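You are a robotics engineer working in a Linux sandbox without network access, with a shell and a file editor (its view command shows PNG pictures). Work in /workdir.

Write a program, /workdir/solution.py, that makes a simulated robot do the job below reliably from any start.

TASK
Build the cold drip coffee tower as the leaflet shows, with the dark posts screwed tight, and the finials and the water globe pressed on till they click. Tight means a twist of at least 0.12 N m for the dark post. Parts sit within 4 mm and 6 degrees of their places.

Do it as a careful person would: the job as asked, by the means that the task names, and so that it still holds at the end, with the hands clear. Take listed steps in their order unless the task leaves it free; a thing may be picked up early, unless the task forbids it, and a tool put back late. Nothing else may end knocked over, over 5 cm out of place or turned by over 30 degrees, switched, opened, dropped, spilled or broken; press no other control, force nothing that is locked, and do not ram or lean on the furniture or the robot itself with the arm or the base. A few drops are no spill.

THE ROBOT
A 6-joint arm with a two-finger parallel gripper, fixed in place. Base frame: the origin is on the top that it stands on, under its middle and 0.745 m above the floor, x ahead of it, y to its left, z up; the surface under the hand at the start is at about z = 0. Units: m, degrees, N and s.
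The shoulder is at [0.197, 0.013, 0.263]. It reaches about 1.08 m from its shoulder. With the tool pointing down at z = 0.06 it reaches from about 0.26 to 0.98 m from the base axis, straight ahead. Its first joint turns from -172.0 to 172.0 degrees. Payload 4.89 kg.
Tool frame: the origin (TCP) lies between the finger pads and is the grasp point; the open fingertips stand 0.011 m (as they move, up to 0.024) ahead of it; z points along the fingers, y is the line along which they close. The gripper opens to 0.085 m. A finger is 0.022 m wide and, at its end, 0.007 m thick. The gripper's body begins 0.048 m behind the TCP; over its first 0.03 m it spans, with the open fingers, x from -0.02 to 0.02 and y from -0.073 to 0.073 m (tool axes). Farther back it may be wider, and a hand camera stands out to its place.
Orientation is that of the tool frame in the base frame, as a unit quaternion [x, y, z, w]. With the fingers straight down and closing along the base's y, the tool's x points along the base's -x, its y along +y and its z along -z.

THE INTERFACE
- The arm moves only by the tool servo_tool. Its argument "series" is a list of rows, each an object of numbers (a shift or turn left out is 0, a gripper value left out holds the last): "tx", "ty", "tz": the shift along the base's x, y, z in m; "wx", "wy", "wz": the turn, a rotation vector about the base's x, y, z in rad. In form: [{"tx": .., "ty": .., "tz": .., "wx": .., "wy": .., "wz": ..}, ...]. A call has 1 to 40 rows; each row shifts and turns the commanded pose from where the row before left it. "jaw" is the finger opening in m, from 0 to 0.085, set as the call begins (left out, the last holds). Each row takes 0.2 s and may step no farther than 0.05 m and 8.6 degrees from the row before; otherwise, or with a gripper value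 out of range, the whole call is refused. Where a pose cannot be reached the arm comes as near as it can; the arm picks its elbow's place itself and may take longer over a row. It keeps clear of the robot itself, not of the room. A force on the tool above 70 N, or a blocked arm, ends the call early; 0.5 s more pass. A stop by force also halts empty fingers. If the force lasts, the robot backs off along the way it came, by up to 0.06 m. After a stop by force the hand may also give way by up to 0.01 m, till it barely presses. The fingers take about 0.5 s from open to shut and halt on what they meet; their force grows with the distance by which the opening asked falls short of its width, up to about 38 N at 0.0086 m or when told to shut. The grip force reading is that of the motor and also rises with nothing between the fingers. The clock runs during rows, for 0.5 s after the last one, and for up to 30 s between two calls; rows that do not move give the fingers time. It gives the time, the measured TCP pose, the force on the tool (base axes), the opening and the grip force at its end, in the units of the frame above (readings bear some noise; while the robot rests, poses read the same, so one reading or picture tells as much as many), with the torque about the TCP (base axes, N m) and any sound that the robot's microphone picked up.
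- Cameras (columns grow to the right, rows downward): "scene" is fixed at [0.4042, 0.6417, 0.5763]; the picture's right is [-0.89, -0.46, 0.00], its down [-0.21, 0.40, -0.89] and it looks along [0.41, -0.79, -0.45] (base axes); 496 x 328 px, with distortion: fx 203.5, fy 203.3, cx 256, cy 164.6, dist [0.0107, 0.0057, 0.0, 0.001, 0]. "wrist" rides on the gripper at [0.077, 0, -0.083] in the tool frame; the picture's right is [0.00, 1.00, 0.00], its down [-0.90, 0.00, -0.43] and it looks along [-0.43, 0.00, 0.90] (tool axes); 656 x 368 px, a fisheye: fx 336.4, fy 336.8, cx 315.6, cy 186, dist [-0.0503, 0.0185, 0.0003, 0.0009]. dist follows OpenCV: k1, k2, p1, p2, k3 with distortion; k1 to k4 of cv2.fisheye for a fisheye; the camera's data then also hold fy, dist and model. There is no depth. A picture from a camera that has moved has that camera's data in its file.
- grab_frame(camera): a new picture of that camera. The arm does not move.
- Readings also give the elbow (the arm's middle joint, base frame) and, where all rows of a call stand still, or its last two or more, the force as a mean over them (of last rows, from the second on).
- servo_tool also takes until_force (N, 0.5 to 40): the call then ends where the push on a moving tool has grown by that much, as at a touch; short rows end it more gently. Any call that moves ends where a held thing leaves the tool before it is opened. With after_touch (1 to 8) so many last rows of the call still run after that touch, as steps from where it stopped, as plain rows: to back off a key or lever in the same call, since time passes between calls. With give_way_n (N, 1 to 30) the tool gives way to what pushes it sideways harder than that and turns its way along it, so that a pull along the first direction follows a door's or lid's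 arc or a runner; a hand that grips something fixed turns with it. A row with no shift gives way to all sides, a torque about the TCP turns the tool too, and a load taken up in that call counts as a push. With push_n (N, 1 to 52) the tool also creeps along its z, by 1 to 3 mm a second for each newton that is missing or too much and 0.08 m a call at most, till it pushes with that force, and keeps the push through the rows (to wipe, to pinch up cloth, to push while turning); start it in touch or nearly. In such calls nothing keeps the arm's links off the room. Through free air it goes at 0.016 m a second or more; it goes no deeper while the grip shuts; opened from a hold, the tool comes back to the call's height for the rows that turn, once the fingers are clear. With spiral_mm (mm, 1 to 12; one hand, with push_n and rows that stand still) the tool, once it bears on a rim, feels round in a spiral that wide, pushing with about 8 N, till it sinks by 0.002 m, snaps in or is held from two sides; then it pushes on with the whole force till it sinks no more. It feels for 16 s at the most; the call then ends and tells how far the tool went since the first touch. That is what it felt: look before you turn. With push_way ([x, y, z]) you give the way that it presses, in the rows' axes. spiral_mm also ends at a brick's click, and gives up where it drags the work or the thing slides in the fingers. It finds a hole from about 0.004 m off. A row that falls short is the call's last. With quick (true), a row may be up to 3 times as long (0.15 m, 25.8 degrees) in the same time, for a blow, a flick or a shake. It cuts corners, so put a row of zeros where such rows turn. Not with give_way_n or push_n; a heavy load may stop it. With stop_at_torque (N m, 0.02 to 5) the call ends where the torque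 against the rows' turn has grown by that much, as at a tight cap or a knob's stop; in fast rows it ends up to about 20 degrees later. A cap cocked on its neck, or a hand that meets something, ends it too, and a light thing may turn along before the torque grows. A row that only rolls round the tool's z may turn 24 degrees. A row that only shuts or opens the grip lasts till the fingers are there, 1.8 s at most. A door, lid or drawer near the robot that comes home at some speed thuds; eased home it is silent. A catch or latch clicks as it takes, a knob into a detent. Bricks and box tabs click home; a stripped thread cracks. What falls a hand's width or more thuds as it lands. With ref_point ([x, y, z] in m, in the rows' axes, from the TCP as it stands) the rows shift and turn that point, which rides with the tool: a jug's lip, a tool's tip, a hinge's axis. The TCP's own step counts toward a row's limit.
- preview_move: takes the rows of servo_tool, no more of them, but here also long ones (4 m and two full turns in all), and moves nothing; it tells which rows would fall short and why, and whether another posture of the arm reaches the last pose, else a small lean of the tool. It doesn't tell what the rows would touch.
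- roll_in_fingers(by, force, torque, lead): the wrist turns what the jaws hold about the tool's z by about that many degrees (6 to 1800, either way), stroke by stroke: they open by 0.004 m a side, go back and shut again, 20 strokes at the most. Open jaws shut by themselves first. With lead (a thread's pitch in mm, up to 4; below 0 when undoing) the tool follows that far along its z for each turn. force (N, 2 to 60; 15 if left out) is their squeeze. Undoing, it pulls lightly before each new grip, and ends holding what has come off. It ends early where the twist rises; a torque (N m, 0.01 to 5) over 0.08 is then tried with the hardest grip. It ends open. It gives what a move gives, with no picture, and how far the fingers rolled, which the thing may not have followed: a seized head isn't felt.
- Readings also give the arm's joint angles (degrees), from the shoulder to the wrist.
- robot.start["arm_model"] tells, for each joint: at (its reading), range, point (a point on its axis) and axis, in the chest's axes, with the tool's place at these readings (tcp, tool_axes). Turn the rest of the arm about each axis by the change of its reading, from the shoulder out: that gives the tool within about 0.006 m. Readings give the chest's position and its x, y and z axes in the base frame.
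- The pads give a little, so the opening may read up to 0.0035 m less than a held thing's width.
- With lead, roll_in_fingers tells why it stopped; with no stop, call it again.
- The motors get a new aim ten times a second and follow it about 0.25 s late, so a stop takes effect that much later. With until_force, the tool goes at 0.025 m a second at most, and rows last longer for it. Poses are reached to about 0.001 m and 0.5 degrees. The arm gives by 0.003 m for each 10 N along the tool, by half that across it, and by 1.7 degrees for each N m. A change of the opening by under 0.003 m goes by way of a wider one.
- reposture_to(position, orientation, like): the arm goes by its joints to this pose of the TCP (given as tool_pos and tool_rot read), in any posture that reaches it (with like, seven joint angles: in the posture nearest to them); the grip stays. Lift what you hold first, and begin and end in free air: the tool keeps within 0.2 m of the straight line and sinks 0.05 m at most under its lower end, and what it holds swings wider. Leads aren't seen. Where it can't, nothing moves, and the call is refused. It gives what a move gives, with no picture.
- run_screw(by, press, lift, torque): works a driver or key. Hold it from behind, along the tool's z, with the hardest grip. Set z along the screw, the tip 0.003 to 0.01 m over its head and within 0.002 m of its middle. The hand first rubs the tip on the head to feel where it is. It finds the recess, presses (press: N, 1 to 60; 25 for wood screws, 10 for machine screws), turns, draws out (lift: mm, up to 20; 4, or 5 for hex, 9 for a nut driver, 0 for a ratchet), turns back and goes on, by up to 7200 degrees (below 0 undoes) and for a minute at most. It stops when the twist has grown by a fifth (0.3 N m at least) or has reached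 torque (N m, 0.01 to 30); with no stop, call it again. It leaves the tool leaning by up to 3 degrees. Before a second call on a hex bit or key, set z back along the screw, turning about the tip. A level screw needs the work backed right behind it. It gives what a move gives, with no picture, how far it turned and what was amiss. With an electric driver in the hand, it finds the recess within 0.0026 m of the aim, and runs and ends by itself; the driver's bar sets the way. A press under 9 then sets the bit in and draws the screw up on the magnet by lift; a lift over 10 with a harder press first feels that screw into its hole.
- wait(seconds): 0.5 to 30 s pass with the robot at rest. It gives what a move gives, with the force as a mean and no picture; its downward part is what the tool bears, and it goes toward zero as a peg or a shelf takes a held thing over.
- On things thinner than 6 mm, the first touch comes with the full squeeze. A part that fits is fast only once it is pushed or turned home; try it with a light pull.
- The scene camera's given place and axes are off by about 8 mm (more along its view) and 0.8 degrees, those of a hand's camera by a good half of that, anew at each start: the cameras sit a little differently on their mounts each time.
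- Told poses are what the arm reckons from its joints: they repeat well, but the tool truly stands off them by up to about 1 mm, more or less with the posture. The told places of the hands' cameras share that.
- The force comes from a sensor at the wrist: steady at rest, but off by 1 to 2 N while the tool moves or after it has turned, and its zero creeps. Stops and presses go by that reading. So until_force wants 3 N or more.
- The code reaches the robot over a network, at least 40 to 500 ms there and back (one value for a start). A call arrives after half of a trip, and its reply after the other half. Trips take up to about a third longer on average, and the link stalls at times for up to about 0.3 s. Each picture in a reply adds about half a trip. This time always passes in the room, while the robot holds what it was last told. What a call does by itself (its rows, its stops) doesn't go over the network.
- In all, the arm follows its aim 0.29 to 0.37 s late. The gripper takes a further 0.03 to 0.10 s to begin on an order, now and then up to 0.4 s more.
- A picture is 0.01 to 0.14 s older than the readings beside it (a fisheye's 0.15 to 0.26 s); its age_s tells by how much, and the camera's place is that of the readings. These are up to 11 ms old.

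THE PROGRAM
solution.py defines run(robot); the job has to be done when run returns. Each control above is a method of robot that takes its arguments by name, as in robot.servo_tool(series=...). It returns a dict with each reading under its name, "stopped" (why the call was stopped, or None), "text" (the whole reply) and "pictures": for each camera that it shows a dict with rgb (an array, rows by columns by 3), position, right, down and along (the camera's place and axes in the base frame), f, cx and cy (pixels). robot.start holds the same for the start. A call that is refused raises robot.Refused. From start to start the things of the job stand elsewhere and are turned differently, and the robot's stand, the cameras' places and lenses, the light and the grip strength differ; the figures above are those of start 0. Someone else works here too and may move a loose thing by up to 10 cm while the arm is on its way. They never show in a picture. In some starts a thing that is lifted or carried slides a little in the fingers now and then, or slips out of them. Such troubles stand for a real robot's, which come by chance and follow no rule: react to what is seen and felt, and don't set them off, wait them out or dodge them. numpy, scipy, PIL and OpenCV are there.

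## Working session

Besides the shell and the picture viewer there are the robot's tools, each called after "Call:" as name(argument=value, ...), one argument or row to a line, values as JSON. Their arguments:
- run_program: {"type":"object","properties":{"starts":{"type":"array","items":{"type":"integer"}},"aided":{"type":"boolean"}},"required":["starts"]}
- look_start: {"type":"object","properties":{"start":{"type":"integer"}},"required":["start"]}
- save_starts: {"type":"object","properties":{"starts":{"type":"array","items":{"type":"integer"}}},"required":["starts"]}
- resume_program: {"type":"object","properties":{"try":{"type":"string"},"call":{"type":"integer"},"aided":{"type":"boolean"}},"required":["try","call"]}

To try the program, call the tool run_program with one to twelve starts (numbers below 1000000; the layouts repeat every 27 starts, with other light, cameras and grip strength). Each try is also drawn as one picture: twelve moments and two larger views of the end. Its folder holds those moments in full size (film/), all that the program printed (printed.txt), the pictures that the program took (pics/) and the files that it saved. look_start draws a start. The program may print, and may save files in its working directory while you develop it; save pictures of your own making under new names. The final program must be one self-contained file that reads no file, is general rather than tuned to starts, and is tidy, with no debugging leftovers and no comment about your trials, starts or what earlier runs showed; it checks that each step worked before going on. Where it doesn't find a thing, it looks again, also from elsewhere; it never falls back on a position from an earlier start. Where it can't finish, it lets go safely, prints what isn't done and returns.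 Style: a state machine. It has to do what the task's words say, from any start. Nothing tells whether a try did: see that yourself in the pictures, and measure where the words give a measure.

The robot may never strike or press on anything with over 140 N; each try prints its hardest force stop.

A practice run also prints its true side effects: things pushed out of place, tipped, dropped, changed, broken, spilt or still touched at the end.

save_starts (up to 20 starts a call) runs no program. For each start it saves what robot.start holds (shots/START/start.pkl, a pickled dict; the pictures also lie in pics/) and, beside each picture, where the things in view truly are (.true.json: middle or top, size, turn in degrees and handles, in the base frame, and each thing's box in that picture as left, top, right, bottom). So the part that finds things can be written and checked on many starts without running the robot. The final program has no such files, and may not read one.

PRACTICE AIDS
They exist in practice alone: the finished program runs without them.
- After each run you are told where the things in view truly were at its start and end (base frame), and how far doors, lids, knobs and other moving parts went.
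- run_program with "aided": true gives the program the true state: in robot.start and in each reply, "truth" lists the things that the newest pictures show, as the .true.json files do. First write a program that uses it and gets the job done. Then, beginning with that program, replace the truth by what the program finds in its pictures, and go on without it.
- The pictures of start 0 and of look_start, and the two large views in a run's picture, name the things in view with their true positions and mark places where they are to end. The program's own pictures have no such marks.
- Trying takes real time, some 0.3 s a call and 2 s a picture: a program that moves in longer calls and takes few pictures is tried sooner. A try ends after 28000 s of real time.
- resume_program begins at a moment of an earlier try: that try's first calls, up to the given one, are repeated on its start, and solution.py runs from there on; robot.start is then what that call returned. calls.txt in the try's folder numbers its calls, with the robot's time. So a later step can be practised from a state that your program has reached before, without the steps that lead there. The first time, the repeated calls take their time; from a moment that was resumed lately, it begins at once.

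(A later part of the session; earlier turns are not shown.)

Call:
run_program(
  starts=[21,4,20,17,23,24,25,26,5,8],
  aided=true,
)

```text
start 21: the program ran to its end; ended at 1408 s after 637 calls; force stops 0; side effects: none; picture: runs/026_start21/film.png
truly, at the start (base frame, m): tower base middle [0.675, -0.173, 0.018], turned 135.0 degrees; pale post middle [0.791, -0.433, 0.082], turned 151.0 degrees; pale post middle [0.738, -0.404, 0.082], turned 151.0 degrees; pale post middle [0.686, -0.375, 0.082], turned 151.0 degrees; coffee carafe middle [0.483, -0.049, 0.041], turned 2.0 degrees; wide ring plate middle [0.883, -0.242, 0.005], turned -107.0 degrees; grounds glass middle [0.518, -0.21, 0.035], turned -150.0 degrees; ceramic filter middle [0.607, 0.069, 0.025], turned -46.0 degrees; drip dish middle [0.772, 0.002, 0.009], turned -41.0 degrees; valve plate middle [1.025, -0.363, 0.005], turned 59.0 degrees; drip valve middle [0.684, 0.0, 0.026], turned -87.0 degrees; globe lid middle [0.485, 0.189, 0.016], turned 39.0 degrees; dark post middle [0.82, -0.38, 0.079], turned 151.0 degrees; brass finial middle [0.57, -0.079, 0.013], turned 27.0 degrees; dark post middle [0.767, -0.351, 0.079], turned 151.0 degrees; brass finial middle [0.401, 0.169, 0.013], turned -157.0 degrees
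truly, at the end (base frame, m): tower base middle [0.675, -0.172, 0.018], turned 135.0 degrees; pale post middle [0.629, -0.217, 0.188], turned -124.0 degrees; pale post middle [0.659, -0.11, 0.188], turned 127.0 degrees; coffee carafe middle [0.675, -0.171, 0.065], turned 7.0 degrees; wide ring plate middle [0.671, -0.156, 0.121], turned 15.0 degrees; grounds glass middle [0.674, -0.172, 0.153], turned -134.0 degrees; ceramic filter middle [0.675, -0.171, 0.155], turned -61.0 degrees; drip dish middle [0.674, -0.171, 0.19], turned -37.0 degrees; valve plate middle [0.671, -0.156, 0.235], turned 15.0 degrees; drip valve middle [0.675, -0.171, 0.236], turned -160.0 degrees; globe lid middle [0.674, -0.17, 0.338], turned 3.0 degrees; brass finial middle [0.629, -0.217, 0.253], turned 12.0 degrees; dark post middle [0.63, -0.217, 0.083], turned -157.0 degrees; brass finial middle [0.659, -0.11, 0.253], turned 144.0 degrees; dark post middle [0.659, -0.11, 0.083], turned -147.0 degrees; brass finial middle [0.737, -0.188, 0.253], turned -138.0 degrees
plan of own drops [8, 12, 15]
OWN DROP pale post
CARRY: the pale post is not in the fingers
OWN DROP finial
CARRY: the finial is not in the fingers
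OWN DROP valve
CARRY: the valve is not in the fingers
The tower is built.
real time 1639 cpu 87 calls 637

start 4: the program ran to its end; ended at 1590 s after 808 calls; force stops 0; side effects: none; picture: runs/026_start4/film.png
truly, at the start (base frame, m): tower base middle [0.64, -0.196, 0.018], turned 120.0 degrees; pale post middle [0.801, -0.418, 0.082], turned 132.0 degrees; pale post middle [0.761, -0.374, 0.082], turned 132.0 degrees; pale post middle [0.721, -0.329, 0.082], turned 132.0 degrees; coffee carafe middle [0.479, -0.116, 0.041], turned 134.0 degrees; wide ring plate middle [0.917, -0.236, 0.005], turned -42.0 degrees; grounds glass middle [0.322, 0.101, 0.035], turned -104.0 degrees; ceramic filter middle [0.444, 0.175, 0.025], turned 22.0 degrees; drip dish middle [0.556, -0.044, 0.009], turned -79.0 degrees; valve plate middle [0.999, -0.387, 0.005], turned -144.0 degrees; drip valve middle [0.745, -0.031, 0.026], turned -161.0 degrees; globe lid middle [0.494, 0.077, 0.016], turned -104.0 degrees; dark post middle [0.846, -0.378, 0.079], turned 132.0 degrees; brass finial middle [0.605, 0.07, 0.013], turned 167.0 degrees; dark post middle [0.806, -0.333, 0.079], turned 132.0 degrees; brass finial middle [0.62, 0.028, 0.013], turned 177.0 degrees
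truly, at the end (base frame, m): tower base middle [0.638, -0.195, 0.018], turned 119.0 degrees; pale post middle [0.693, -0.229, 0.188], turned 141.0 degrees; pale post middle [0.639, -0.131, 0.188], turned 80.0 degrees; pale post middle [0.582, -0.226, 0.188], turned 178.0 degrees; coffee carafe middle [0.637, -0.195, 0.065], turned 133.0 degrees; wide ring plate middle [0.638, -0.179, 0.121], turned -1.0 degrees; grounds glass middle [0.637, -0.195, 0.153], turned -114.0 degrees; ceramic filter middle [0.636, -0.197, 0.155], turned -20.0 degrees; drip dish middle [0.636, -0.196, 0.19], turned -90.0 degrees; valve plate middle [0.651, -0.203, 0.235], turned -121.0 degrees; drip valve middle [0.637, -0.195, 0.236], turned -77.0 degrees; globe lid middle [0.636, -0.195, 0.338], turned -131.0 degrees; dark post middle [0.692, -0.228, 0.083], turned 88.0 degrees; brass finial middle [0.693, -0.229, 0.253], turned -56.0 degrees; dark post middle [0.582, -0.226, 0.083], turned -159.0 degrees; brass finial middle [0.639, -0.131, 0.253], turned 128.0 degrees
APPROACH: the finial is no longer where it was
plan of own drops [1, 6, 12, 15, 17]
OWN DROP dark post
CARRY: the dark post is not in the fingers
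CHECK: the valve plate is not seen as it was
OWN DROP filter
CARRY: the filter is not in the fingers
OWN DROP finial
CARRY: the finial is not in the fingers
OWN DROP valve
CARRY: the valve is not in the fingers
OWN DROP lid
CARRY: the lid is not in the fingers
The tower is built.
real time 1977 cpu 126 calls 808

start 20: the program ran to its end; ended at 2092 s after 900 calls; force stops 0; side effects: none; picture: runs/026_start20/film.png
truly, at the start (base frame, m): tower base middle [0.575, -0.209, 0.018], turned 139.0 degrees; pale post middle [0.731, -0.492, 0.082], turned 132.0 degrees; pale post middle [0.691, -0.448, 0.082], turned 132.0 degrees; pale post middle [0.651, -0.403, 0.082], turned 132.0 degrees; coffee carafe middle [0.332, 0.175, 0.041], turned 76.0 degrees; wide ring plate middle [0.768, -0.271, 0.005], turned -45.0 degrees; grounds glass middle [0.633, -0.07, 0.035], turned 147.0 degrees; ceramic filter middle [0.443, -0.146, 0.025], turned -125.0 degrees; drip dish middle [0.403, -0.078, 0.009], turned -145.0 degrees; valve plate middle [0.89, -0.384, 0.005], turned 128.0 degrees; drip valve middle [0.459, -0.031, 0.026], turned -60.0 degrees; globe lid middle [0.581, -0.004, 0.016], turned 30.0 degrees; dark post middle [0.776, -0.451, 0.079], turned 132.0 degrees; brass finial middle [0.502, -0.101, 0.013], turned 177.0 degrees; dark post middle [0.735, -0.407, 0.079], turned 132.0 degrees; brass finial middle [0.448, 0.02, 0.013], turned -53.0 degrees
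truly, at the end (base frame, m): tower base middle [0.574, -0.21, 0.018], turned 138.0 degrees; pale post middle [0.636, -0.223, 0.188], turned 171.0 degrees; pale post middle [0.531, -0.258, 0.188], turned 54.0 degrees; pale post middle [0.553, -0.149, 0.188], turned 109.0 degrees; coffee carafe middle [0.573, -0.209, 0.065], turned 15.0 degrees; wide ring plate middle [0.568, -0.195, 0.121], turned 19.0 degrees; grounds glass middle [0.572, -0.21, 0.153], turned 144.0 degrees; drip dish middle [0.572, -0.21, 0.19], turned 163.0 degrees; valve plate middle [0.589, -0.213, 0.235], turned -102.0 degrees; drip valve middle [0.572, -0.21, 0.236], turned -25.0 degrees; globe lid middle [0.571, -0.21, 0.338], turned 18.0 degrees; dark post middle [0.636, -0.223, 0.083], turned 87.0 degrees; brass finial middle [0.636, -0.223, 0.253], turned -96.0 degrees; dark post middle [0.531, -0.258, 0.083], turned 92.0 degrees; brass finial middle [0.553, -0.149, 0.253], turned 170.0 degrees; dark post middle [0.553, -0.149, 0.083], turned -148.0 degrees
plan of own drops [0, 5, 6, 9, 13, 15]
OWN DROP dark post
CARRY: the dark post is not in the fingers
OWN DROP glass
CARRY: the glass is not in the fingers
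OWN DROP filter
CARRY: the filter is not in the fingers
OWN DROP pale post
CARRY: the pale post is not in the fingers
OWN DROP finial
CARRY: the finial is not in the fingers
CHECK: the finial is not seen as it was
OWN DROP valve
CARRY: the valve is not in the fingers
The tower is built.
real time 2188 cpu 148 calls 900

start 17: the program ran to its end; ended at 1777 s after 782 calls; force stops 0; side effects: none; picture: runs/026_start17/film.png
truly, at the start (base frame, m): tower base middle [0.651, -0.202, 0.018], turned -53.0 degrees; pale post middle [0.773, -0.455, 0.082], turned 138.0 degrees; pale post middle [0.728, -0.414, 0.082], turned 138.0 degrees; pale post middle [0.684, -0.374, 0.082], turned 138.0 degrees; coffee carafe middle [0.534, -0.084, 0.041], turned -159.0 degrees; wide ring plate middle [0.869, -0.267, 0.005], turned -121.0 degrees; grounds glass middle [0.601, 0.056, 0.035], turned 171.0 degrees; ceramic filter middle [0.698, 0.003, 0.025], turned 179.0 degrees; drip dish middle [0.478, 0.008, 0.009], turned 61.0 degrees; valve plate middle [1.011, -0.384, 0.005], turned -128.0 degrees; drip valve middle [0.913, -0.083, 0.026], turned 5.0 degrees; globe lid middle [0.366, 0.043, 0.016], turned -89.0 degrees; dark post middle [0.813, -0.41, 0.079], turned 138.0 degrees; brass finial middle [0.601, 0.148, 0.013], turned 80.0 degrees; dark post middle [0.769, -0.37, 0.079], turned 138.0 degrees; brass finial middle [0.753, -0.121, 0.013], turned -110.0 degrees
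truly, at the end (base frame, m): tower base middle [0.65, -0.201, 0.018], turned -55.0 degrees; pale post middle [0.702, -0.165, 0.188], turned -139.0 degrees; pale post middle [0.591, -0.174, 0.188], turned 127.0 degrees; coffee carafe middle [0.649, -0.202, 0.065], turned -155.0 degrees; wide ring plate middle [0.651, -0.218, 0.121], turned -175.0 degrees; grounds glass middle [0.649, -0.202, 0.153], turned 145.0 degrees; ceramic filter middle [0.649, -0.202, 0.155], turned 154.0 degrees; drip dish middle [0.649, -0.202, 0.19], turned 42.0 degrees; valve plate middle [0.65, -0.218, 0.235], turned -175.0 degrees; drip valve middle [0.648, -0.202, 0.236], turned -16.0 degrees; globe lid middle [0.648, -0.203, 0.338], turned -85.0 degrees; brass finial middle [0.591, -0.174, 0.253], turned 35.0 degrees; dark post middle [0.592, -0.174, 0.083], turned 109.0 degrees; brass finial middle [0.654, -0.265, 0.253], turned -145.0 degrees; dark post middle [0.702, -0.165, 0.083], turned -158.0 degrees; brass finial middle [0.702, -0.165, 0.253], turned 121.0 degrees
plan of own drops [2, 13, 15, 17]
OWN DROP dark post
CARRY: the dark post is not in the fingers
OWN DROP finial
CARRY: the finial is not in the fingers
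OWN DROP valve
CARRY: the valve is not in the fingers
OWN DROP lid
CARRY: the lid is not in the fingers
The tower is built.
real time 2022 cpu 156 calls 782

start 23: the program did not end by itself; ended at 881 s after 397 calls; force stops 0; side effects: none; picture: runs/026_start23/film.png
truly, at the start (base frame, m): tower base middle [0.64, -0.138, 0.018], turned 135.0 degrees; pale post middle [0.75, -0.445, 0.082], turned 135.0 degrees; pale post middle [0.707, -0.403, 0.082], turned 135.0 degrees; pale post middle [0.665, -0.36, 0.082], turned 135.0 degrees; coffee carafe middle [0.431, -0.081, 0.041], turned -53.0 degrees; wide ring plate middle [0.784, -0.234, 0.005], turned 44.0 degrees; grounds glass middle [0.493, 0.223, 0.035], turned 26.0 degrees; ceramic filter middle [0.848, -0.098, 0.025], turned -98.0 degrees; drip dish middle [0.595, -0.281, 0.009], turned 47.0 degrees; valve plate middle [0.956, -0.323, 0.005], turned -13.0 degrees; drip valve middle [0.895, -0.171, 0.026], turned 35.0 degrees; globe lid middle [0.677, 0.046, 0.016], turned 113.0 degrees; dark post middle [0.792, -0.403, 0.079], turned 135.0 degrees; brass finial middle [0.582, 0.154, 0.013], turned 1.0 degrees; dark post middle [0.75, -0.36, 0.079], turned 135.0 degrees; brass finial middle [0.435, 0.251, 0.013], turned -153.0 degrees
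truly, at the end (base frame, m): tower base middle [0.635, -0.131, 0.018], turned 136.0 degrees; pale post middle [0.75, -0.445, 0.082], turned 135.0 degrees; pale post middle [0.7, -0.406, 0.083], turned 138.0 degrees; pale post middle [0.656, -0.355, 0.083], turned 128.0 degrees; coffee carafe middle [0.431, -0.081, 0.041], turned -53.0 degrees; wide ring plate middle [0.784, -0.234, 0.005], turned 44.0 degrees; grounds glass middle [0.493, 0.223, 0.035], turned 26.0 degrees; ceramic filter middle [0.848, -0.098, 0.025], turned -98.0 degrees; drip dish middle [0.595, -0.281, 0.009], turned 47.0 degrees; valve plate middle [0.53, 0.014, 0.005], turned 130.0 degrees; drip valve middle [0.895, -0.171, 0.026], turned 35.0 degrees; dark post middle [0.725, -0.383, 0.032], turned 81.0 degrees; dark post middle [0.59, -0.177, 0.083], turned 106.0 degrees; brass finial middle [0.435, 0.251, 0.013], turned -153.0 degrees; water globe middle [0.396, 0.033, 0.04], turned -53.0 degrees; post holder middle [0.728, -0.382, 0.018], turned 135.0 degrees
Not found: finial
plan of own drops [2, 7, 8, 12, 15]
The dark post does not go in
OWN DROP dark post
CARRY: the dark post is not in the fingers

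start 24: the program ran to its end; ended at 1685 s after 807 calls; force stops 0; side effects: none; picture: runs/026_start24/film.png
truly, at the start (base frame, m): tower base middle [0.662, -0.16, 0.018], turned 135.0 degrees; pale post middle [0.829, -0.5, 0.082], turned 131.0 degrees; pale post middle [0.79, -0.455, 0.082], turned 131.0 degrees; pale post middle [0.751, -0.409, 0.082], turned 131.0 degrees; coffee carafe middle [0.395, 0.061, 0.041], turned -96.0 degrees; wide ring plate middle [0.884, -0.272, 0.005], turned -46.0 degrees; grounds glass middle [0.723, 0.006, 0.035], turned -127.0 degrees; ceramic filter middle [0.503, 0.26, 0.025], turned 148.0 degrees; drip dish middle [0.489, 0.123, 0.009], turned 135.0 degrees; valve plate middle [1.005, -0.4, 0.005], turned 39.0 degrees; drip valve middle [0.875, -0.102, 0.026], turned -158.0 degrees; globe lid middle [0.486, -0.125, 0.016], turned -82.0 degrees; dark post middle [0.875, -0.461, 0.079], turned 131.0 degrees; brass finial middle [0.639, 0.001, 0.013], turned 96.0 degrees; dark post middle [0.836, -0.415, 0.079], turned 131.0 degrees; brass finial middle [0.43, 0.198, 0.013], turned -28.0 degrees
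truly, at the end (base frame, m): tower base middle [0.662, -0.16, 0.018], turned 135.0 degrees; pale post middle [0.723, -0.177, 0.188], turned 176.0 degrees; pale post middle [0.615, -0.205, 0.188], turned -151.0 degrees; pale post middle [0.645, -0.098, 0.188], turned 92.0 degrees; coffee carafe middle [0.661, -0.16, 0.065], turned -102.0 degrees; wide ring plate middle [0.658, -0.145, 0.121], turned 14.0 degrees; grounds glass middle [0.661, -0.16, 0.153], turned -142.0 degrees; ceramic filter middle [0.66, -0.161, 0.155], turned 104.0 degrees; drip dish middle [0.661, -0.161, 0.19], turned 110.0 degrees; valve plate middle [0.65, -0.171, 0.235], turned 135.0 degrees; drip valve middle [0.661, -0.16, 0.236], turned -175.0 degrees; globe lid middle [0.66, -0.16, 0.338], turned -77.0 degrees; dark post middle [0.616, -0.205, 0.083], turned 175.0 degrees; brass finial middle [0.615, -0.205, 0.253], turned 126.0 degrees; dark post middle [0.723, -0.177, 0.083], turned 64.0 degrees; brass finial middle [0.645, -0.098, 0.253], turned -88.0 degrees
plan of own drops [1, 9, 13, 15]
OWN DROP dark post
CARRY: the dark post is not in the fingers
OWN DROP pale post
CARRY: the pale post is not in the fingers
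OWN DROP finial
CARRY: the finial is not in the fingers
CARRY: the finial is not in the fingers
OWN DROP valve
CARRY: the valve is not in the fingers
The tower is built.
real time 2036 cpu 132 calls 807

start 25: the program ran to its end; ended at 1441 s after 704 calls; force stops 0; side effects: none; picture: runs/026_start25/film.png
truly, at the start (base frame, m): tower base middle [0.642, -0.214, 0.018], turned -136.0 degrees; pale post middle [0.768, -0.451, 0.082], turned 116.0 degrees; pale post middle [0.742, -0.397, 0.082], turned 116.0 degrees; pale post middle [0.716, -0.343, 0.082], turned 116.0 degrees; coffee carafe middle [0.558, -0.056, 0.041], turned -110.0 degrees; wide ring plate middle [0.862, -0.257, 0.005], turned -46.0 degrees; grounds glass middle [0.705, 0.014, 0.035], turned -168.0 degrees; ceramic filter middle [0.718, -0.095, 0.025], turned 132.0 degrees; drip dish middle [0.466, 0.002, 0.009], turned 62.0 degrees; valve plate middle [1.017, -0.322, 0.005], turned 48.0 degrees; drip valve middle [0.596, 0.035, 0.026], turned -38.0 degrees; globe lid middle [0.549, 0.164, 0.016], turned 56.0 degrees; dark post middle [0.822, -0.425, 0.079], turned 116.0 degrees; brass finial middle [0.51, 0.266, 0.013], turned 55.0 degrees; dark post middle [0.796, -0.371, 0.079], turned 116.0 degrees; brass finial middle [0.66, -0.033, 0.013], turned 45.0 degrees
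truly, at the end (base frame, m): tower base middle [0.641, -0.213, 0.018], turned -136.0 degrees; pale post middle [0.658, -0.152, 0.188], turned 60.0 degrees; pale post middle [0.578, -0.229, 0.188], turned 160.0 degrees; coffee carafe middle [0.64, -0.213, 0.065], turned -136.0 degrees; wide ring plate middle [0.652, -0.225, 0.121], turned -136.0 degrees; grounds glass middle [0.641, -0.213, 0.153], turned 167.0 degrees; ceramic filter middle [0.641, -0.213, 0.155], turned -154.0 degrees; drip dish middle [0.64, -0.213, 0.19], turned 45.0 degrees; valve plate middle [0.651, -0.225, 0.235], turned -136.0 degrees; drip valve middle [0.64, -0.213, 0.236], turned -36.0 degrees; globe lid middle [0.64, -0.213, 0.338], turned 20.0 degrees; dark post middle [0.685, -0.259, 0.083], turned 70.0 degrees; brass finial middle [0.658, -0.152, 0.253], turned -3.0 degrees; dark post middle [0.579, -0.228, 0.083], turned 123.0 degrees; brass finial middle [0.578, -0.229, 0.253], turned 32.0 degrees; dark post middle [0.659, -0.152, 0.083], turned 117.0 degrees
plan of own drops [1, 9, 14, 15]
OWN DROP dark post
CARRY: the dark post is not in the fingers
OWN DROP pale post
CARRY: the pale post is not in the fingers
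OWN DROP finial
CARRY: the finial is not in the fingers
OWN DROP valve
CARRY: the valve is not in the fingers
The tower is built.
real time 1750 cpu 124 calls 704

start 26: the program ran to its end; ended at 1436 s after 695 calls; force stops 0; side effects: none; picture: runs/026_start26/film.png
truly, at the start (base frame, m): tower base middle [0.675, -0.173, 0.018], turned 135.0 degrees; pale post middle [0.82, -0.497, 0.082], turned 135.0 degrees; pale post middle [0.778, -0.454, 0.082], turned 135.0 degrees; pale post middle [0.735, -0.411, 0.082], turned 135.0 degrees; coffee carafe middle [0.488, -0.068, 0.041], turned -162.0 degrees; wide ring plate middle [0.874, -0.236, 0.005], turned -45.0 degrees; grounds glass middle [0.58, -0.028, 0.035], turned -133.0 degrees; ceramic filter middle [0.701, 0.01, 0.025], turned -156.0 degrees; drip dish middle [0.517, 0.048, 0.009], turned -54.0 degrees; valve plate middle [1.005, -0.354, 0.005], turned -91.0 degrees; drip valve middle [0.908, -0.133, 0.026], turned 83.0 degrees; globe lid middle [0.452, 0.119, 0.016], turned -42.0 degrees; dark post middle [0.862, -0.454, 0.079], turned 135.0 degrees; brass finial middle [0.634, 0.093, 0.013], turned -125.0 degrees; dark post middle [0.82, -0.412, 0.079], turned 135.0 degrees; brass finial middle [0.407, 0.016, 0.013], turned -2.0 degrees
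truly, at the end (base frame, m): tower base middle [0.675, -0.174, 0.018], turned 135.0 degrees; pale post middle [0.736, -0.191, 0.188], turned 158.0 degrees; pale post middle [0.629, -0.22, 0.188], turned -140.0 degrees; pale post middle [0.658, -0.113, 0.188], turned 99.0 degrees; coffee carafe middle [0.674, -0.174, 0.065], turned 153.0 degrees; wide ring plate middle [0.67, -0.159, 0.121], turned 15.0 degrees; grounds glass middle [0.674, -0.175, 0.153], turned -136.0 degrees; ceramic filter middle [0.674, -0.176, 0.155], turned -170.0 degrees; drip dish middle [0.674, -0.176, 0.19], turned 2.0 degrees; valve plate middle [0.662, -0.186, 0.235], turned 135.0 degrees; drip valve middle [0.674, -0.175, 0.236], turned 86.0 degrees; globe lid middle [0.673, -0.176, 0.338], turned -67.0 degrees; dark post middle [0.736, -0.19, 0.083], turned 104.0 degrees; brass finial middle [0.658, -0.113, 0.253], turned -122.0 degrees; dark post middle [0.629, -0.219, 0.083], turned 106.0 degrees; brass finial middle [0.736, -0.191, 0.253], turned 37.0 degrees
Not found: block
plan of own drops [12, 15]
OWN DROP finial
CARRY: the finial is not in the fingers
APPROACH: the globe is no longer where it was
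OWN DROP valve
CARRY: the valve is not in the fingers
The tower is built.
real time 1769 cpu 77 calls 695

start 5: the program ran to its end; ended at 1652 s after 796 calls; force stops 0; side effects: none; picture: runs/026_start5/film.png
truly, at the start (base frame, m): tower base middle [0.654, -0.187, 0.018], turned 131.0 degrees; pale post middle [0.836, -0.484, 0.082], turned 127.0 degrees; pale post middle [0.799, -0.436, 0.082], turned 127.0 degrees; pale post middle [0.763, -0.388, 0.082], turned 127.0 degrees; coffee carafe middle [0.517, -0.059, 0.041], turned 116.0 degrees; wide ring plate middle [0.865, -0.232, 0.005], turned -44.0 degrees; grounds glass middle [0.503, 0.105, 0.035], turned 131.0 degrees; ceramic filter middle [0.727, -0.056, 0.025], turned -59.0 degrees; drip dish middle [0.594, 0.144, 0.009], turned 53.0 degrees; valve plate middle [0.973, -0.361, 0.005], turned 132.0 degrees; drip valve middle [0.988, -0.21, 0.026], turned 86.0 degrees; globe lid middle [0.597, 0.023, 0.016], turned -4.0 degrees; dark post middle [0.883, -0.447, 0.079], turned 127.0 degrees; brass finial middle [0.318, 0.117, 0.013], turned -57.0 degrees; dark post middle [0.847, -0.4, 0.079], turned 127.0 degrees; brass finial middle [0.488, 0.17, 0.013], turned 141.0 degrees
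truly, at the end (base frame, m): tower base middle [0.654, -0.184, 0.018], turned 131.0 degrees; pale post middle [0.715, -0.205, 0.188], turned 145.0 degrees; pale post middle [0.606, -0.226, 0.188], turned -152.0 degrees; pale post middle [0.642, -0.121, 0.188], turned 89.0 degrees; coffee carafe middle [0.654, -0.183, 0.065], turned 118.0 degrees; wide ring plate middle [0.651, -0.168, 0.121], turned 11.0 degrees; grounds glass middle [0.654, -0.183, 0.153], turned 103.0 degrees; ceramic filter middle [0.655, -0.182, 0.155], turned -68.0 degrees; drip dish middle [0.654, -0.182, 0.19], turned 24.0 degrees; valve plate middle [0.642, -0.194, 0.235], turned 131.0 degrees; drip valve middle [0.654, -0.183, 0.236], turned 2.0 degrees; globe lid middle [0.654, -0.182, 0.338], turned -23.0 degrees; dark post middle [0.605, -0.226, 0.083], turned 49.0 degrees; brass finial middle [0.606, -0.226, 0.253], turned 122.0 degrees; dark post middle [0.714, -0.205, 0.083], turned 86.0 degrees; brass finial middle [0.715, -0.205, 0.253], turned -53.0 degrees
plan of own drops [1, 10, 12, 15]
OWN DROP dark post
CARRY: the dark post is not in the fingers
OWN DROP pale post
CARRY: the pale post is not in the fingers
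OWN DROP finial
CARRY: the finial is not in the fingers
OWN DROP valve
CARRY: the valve is not in the fingers
The tower is built.
real time 1958 cpu 119 calls 796

start 8: the program ran to its end; ended at 2667 s after 1001 calls; force stops 0; side effects: none; picture: runs/026_start8/film.png
truly, at the start (base frame, m): tower base middle [0.665, -0.164, 0.018], turned -135.0 degrees; pale post middle [0.825, -0.434, 0.082], turned 145.0 degrees; pale post middle [0.776, -0.399, 0.082], turned 145.0 degrees; pale post middle [0.727, -0.365, 0.082], turned 145.0 degrees; coffee carafe middle [0.301, -0.157, 0.041], turned -38.0 degrees; wide ring plate middle [0.874, -0.216, 0.005], turned -53.0 degrees; grounds glass middle [0.455, 0.165, 0.035], turned -160.0 degrees; ceramic filter middle [0.723, -0.038, 0.025], turned -41.0 degrees; drip dish middle [0.573, 0.101, 0.009], turned 161.0 degrees; valve plate middle [1.031, -0.329, 0.005], turned 122.0 degrees; drip valve middle [0.623, -0.309, 0.026], turned 28.0 degrees; globe lid middle [0.525, -0.074, 0.016], turned 149.0 degrees; dark post middle [0.86, -0.385, 0.079], turned 145.0 degrees; brass finial middle [0.777, 0.002, 0.013], turned 160.0 degrees; dark post middle [0.811, -0.35, 0.079], turned 145.0 degrees; brass finial middle [0.443, -0.123, 0.013], turned -20.0 degrees
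truly, at the end (base frame, m): tower base middle [0.662, -0.162, 0.018], turned -137.0 degrees; pale post middle [0.706, -0.208, 0.188], turned 138.0 degrees; pale post middle [0.6, -0.177, 0.188], turned -149.0 degrees; pale post middle [0.68, -0.101, 0.188], turned 69.0 degrees; coffee carafe middle [0.662, -0.161, 0.065], turned -26.0 degrees; wide ring plate middle [0.667, -0.146, 0.121], turned -16.0 degrees; grounds glass middle [0.663, -0.161, 0.153], turned 174.0 degrees; ceramic filter middle [0.663, -0.161, 0.155], turned -62.0 degrees; drip dish middle [0.662, -0.161, 0.19], turned 135.0 degrees; valve plate middle [0.647, -0.166, 0.235], turned 103.0 degrees; drip valve middle [0.623, -0.309, 0.026], turned 28.0 degrees; globe lid middle [0.525, -0.074, 0.016], turned 149.0 degrees; dark post middle [0.706, -0.209, 0.083], turned -127.0 degrees; brass finial middle [0.706, -0.208, 0.253], turned 14.0 degrees; dark post middle [0.6, -0.177, 0.083], turned 105.0 degrees; brass finial middle [0.6, -0.177, 0.253], turned -8.0 degrees
plan of own drops [2, 3, 6, 14, 15]
OWN DROP dark post
CARRY: the dark post is not in the fingers
Not found: carafe
SET_DOWN: the glass is no longer where it was
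Not found: carafe, glass, pale post
Not found: carafe, glass
Not found: the carafe, or a way to grip it
OWN DROP carafe
CARRY: the carafe is not in the fingers
OWN DROP filter
CARRY: the filter is not in the fingers
OWN DROP finial
CARRY: the finial is not in the fingers
Traceback (most recent call last):
  File "solution.py", line 2094, in run
    j.run()
    ~~~~~^^
  File "solution.py", line 1634, in run
    state = getattr(self, state.name.lower())()
  File "solution.py", line 2081, in g
    r=f(s)
  File "solution.py", line 1818, in grasp
    self.arm.go(self.stand.shifted((hover_height(thing.kind) - 0.012) * UP))
    ~~~~~~~~~~~^^^^^^^^^^^^^^^^^^^^^^^^^^^^^^^^^^^^^^^^^^^^^^^^^^^^^^^^^^^^^
  File "solution.py", line 1529, in go
    start, stopped, snag = self.aim, self.move(goal, step), None
                                     ~~~~~~~~~^^^^^^^^^^^^
  File "solution.py", line 1515, in move
    stopped = self.note(self.robot.servo_tool(series=rows, **options))
                        ~~~~~~~~~~~~~~~~~~~~~^^^^^^^^^^^^^^^^^^^^^^^^
  File "solution.py", line 1997, in call
    if _D['calls']>1000: raise RuntimeError('call cap')
                         ^^^^^^^^^^^^^^^^^^^^^^^^^^^^^^
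RuntimeError: call cap

real time 2880 cpu 452 calls 1001
```

```bash
cd /workdir; ls; wc -l src/*
```

```text
ba0.py
build.sh
cal0.npy
cals.pkl
cam.py
dev.py
drop.py
e1.py
e2.py
e3.py
e4.py
ed.py
keep
kin.py
lay.py
lib0.py
lib1.py
mk.sh
mont.py
ortho0.py
pics
pk.py
prof.py
reach.py
resume.sh
room.py
runs
shots
sm.py
snap.py
solution.py
src
start0
t1.py
t10.py
t11.py
t12.py
t13.py
t14.py
t15.py
t16.py
t17.py
t18.py
t19.py
t2.py
t20.py
t21.py
t22.py
t23.py
t24.py
t25.py
t26.py
t27.py
t28.py
t29.py
t3.py
t30.py
t31.py
t32.py
t33.py
t34.py
t35.py
t4.py
t5.py
t6.py
t7.py
t8.py
t9.py
tl.py
tp.py
truth.py
tune.py
vw.py
   345 src/a_geometry.py
   273 src/b_vision.py
   249 src/c_finding.py
   609 src/d_planning.py
    90 src/e_arm.py
   414 src/f_job.py
   116 src/x_debug.py
  2096 total
```

```bash
cd /workdir; ls runs/026_start23 | head -50; tail -40 runs/026_start23/log.txt; echo ------; tail -20 runs/026_start23/printed.txt; grep -c . /tmp/tl0.txt /tmp/tl1.txt; grep -E "STUCK|NOROUTE" /tmp/tl0.txt /tmp/tl1.txt | head -30
```

```text
calls.txt
film
film.png
log.txt
pics
printed.txt
s0000_SURVEY.pkl
s0031_RECOVER.pkl
s0032_SURVEY.pkl
s0047_APPROACH.pkl
s0047_CHOOSE.pkl
s0057_CARRY.pkl
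s0070_APPROACH.pkl
s0070_CHOOSE.pkl
s0080_CARRY.pkl
s0083_AIM.pkl
s0085_INSERT.pkl
s0116_AIM.pkl
s0118_INSERT.pkl
s0168_AIM.pkl
s0170_INSERT.pkl
s0247_CARRY.pkl
s0260_APPROACH.pkl
s0260_CHOOSE.pkl
s0269_CARRY.pkl
s0272_AIM.pkl
s0274_INSERT.pkl
s0301_APPROACH.pkl
s0301_CHOOSE.pkl
s0310_CARRY.pkl
s0313_AIM.pkl
s0315_INSERT.pkl
s0326_APPROACH.pkl
s0326_CHOOSE.pkl
s0341_RECOVER.pkl
s0342_SURVEY.pkl
s0358_INSPECT.pkl
s0370_INSPECT.pkl
s0383_INSPECT.pkl
solution.py
v001.pkl
v002.pkl
v003.pkl
v004.pkl
v005.pkl
v006.pkl
v007.pkl
v008.pkl
v009.pkl
v010.pkl
   ! roll_in_fingers None None 1050.0 [-2.0, 3.0, 1.0] 0.034
   ! roll_in_fingers None the twist at the wrist rose to the torque asked for 383.0 [0.0, 0.1, 0.2] 0.0331
    fit v30 base x3 dof3 score 0.77 n621 d[-1.5 0.6 0.0] r[0.0 0.0 0.6] err[-0.9 -0.1 -4.5]
    fit v30 dark post x1 dof3 score 0.49 n187 d[-0.1 0.0 -0.0] r[0.0 0.0 0.0] 
== step 1 dark post [0.749 -0.360 0.020] tilt -0 skew 0   call 301 t 554.0
    fit v31 dark post x1 dof2 score 0.80 n209 d[-0.2 -0.3 0.0] r[0.0 0.0 0.0] err[-1.4 0.0 0.0]
    fit v31 dark post x1 dof2 score 0.80 n209 d[-0.2 -0.3 0.0] r[0.0 0.0 0.0] err[-1.4 0.0 0.0]
    feel 6 from [-0.3 -0.0 64.5] to [-0.2 -0.0 1.1] F [-0.1, 0.4, -0.1] w 0.0445
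    fit v32 dark post x1 dof3 score 0.89 n142 d[0.4 -0.2 0.0] r[0.0 0.4 0.0] err[-1.1 -0.2 0.0]
    gripped 0.022 26.4 load [0.2 -0.2 85.9]
   AIM call 313 t 576.5
    held v33 match 0.65 -> 0.65 [0.0 0.0 0.0] lean 0.0 err[-0.9 0.2 -0.3] size[0.023 0.023 0.118]
    fit v33 base x3 dof3 score 0.91 n653 d[-0.1 0.7 0.0] r[0.0 0.0 -0.3] err[-0.6 0.6 -4.5]
    fit v33 studs x1 dof3 score 0.64 n19 d[-0.0 -0.1 0.0] r[0.0 0.0 0.1] 
    feel 5 from [0.4 -0.1 15.3] to [-0.0 0.1 7.9] F [-0.1, 0.3, 0.4] w 0.022
    feel 10 from [-0.0 0.1 14.9] to [-0.0 0.1 14.9] F [-0.6, 0.0, 0.0] w 0.022
   ! roll_in_fingers None None 1050.0 [-1.7, 2.8, 0.3] 0.034
   ! roll_in_fingers None the twist at the wrist rose to the torque asked for 383.0 [-0.2, 0.2, -0.4] 0.0337
    fit v34 base x4 dof3 score 0.80 n872 d[-0.4 -0.2 0.0] r[0.0 0.0 -0.2] err[-1.0 0.7 -4.5]
    fit v34 dark post x1 dof3 score 0.54 n208 d[0.0 -0.2 0.2] r[0.0 0.0 0.0] err[-1.0 0.8 0.2]
== step 2 dark post [0.791 -0.402 0.020] tilt -0 skew 0   call 326 t 696.7
    fit v35 dark post x1 dof2 score 0.84 n210 d[0.0 0.4 0.0] r[0.0 0.0 0.0] err[-0.5 0.7 0.0]
    fit v35 dark post x1 dof2 score 0.84 n210 d[0.0 0.4 0.0] r[0.0 0.0 0.0] err[-0.5 0.7 0.0]
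    feel 6 from [-0.2 -0.2 64.6] to [0.7 0.2 0.8] F [-0.1, 0.1, -0.2] w 0.0436
    fit v36 dark post x1 dof3 score 0.85 n158 d[0.2 0.2 0.0] r[-0.0 0.2 0.0] err[-0.5 0.4 0.0]
    gripped 0.0229 27.0 load [0.8 -0.3 86.2]
OWN DROP dark post
CARRY: the dark post is not in the fingers
   RECOVER call 341 t 723.1
   SURVEY call 342 t 724.8
    fit v37 base x4 dof3 score 0.68 n4341 d[0.2 -0.0 0.0] r[0.0 0.0 0.2] err[-1.2 0.6 -4.5]
   found 16 of 16 [] [('dark post', '[0.725 -0.381 0.031]', 90, 170, 1.1), ('pale post', '[0.746 -0.331 0.032]', 90, -45, 1.05), ('pale post', '[0.657 -0.355 0.082]', 11, 158, 1.0)] mount [3.9 -2.2 -15.3]
   INSPECT call 358 t 747.6
    fit v37 base x4 dof3 score 0.72 n5822 d[0.1 -0.4 0.0] r[0.0 0.0 0.2] err[-1.5 0.8 -4.5]
   found 16 of 16 [('dark post', 0.86)] [('pale post', '[0.656 -0.355 0.082]', 11, 151, 1.09), ('pale post', '[0.698 -0.405 0.082]', 9, -149, 1.07), ('dark post', '[0.736 -0.385 0.031]', 90, -8, 0.86)] mount [3.9 -2.2 -15.3]
   INSPECT call 370 t 787.3
    fit v37 base x4 dof3 score 0.74 n7708 d[-0.0 -0.2 0.0] r[0.0 0.0 -0.1] err[-1.7 0.9 -4.5]
   found 16 of 16 [] [('dark post', '[0.736 -0.385 0.031]', 90, -9, 1.0), ('pale post', '[0.699 -0.406 0.082]', 9, -154, 1.22), ('pale post', '[0.656 -0.355 0.082]', 10, 152, 1.07)] mount [3.9 -2.2 -15.3]
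   INSPECT call 383 t 836.4
    fit v37 base x4 dof3 score 0.75 n8743 d[-0.0 -0.1 0.0] r[0.0 0.0 0.0] err[-1.7 1.0 -4.5]
------
Not found: finial
plan of own drops [2, 7, 8, 12, 15]
The dark post does not go in
OWN DROP dark post
CARRY: the dark post is not in the fingers
/tmp/tl0.txt:45
/tmp/tl1.txt:41
```

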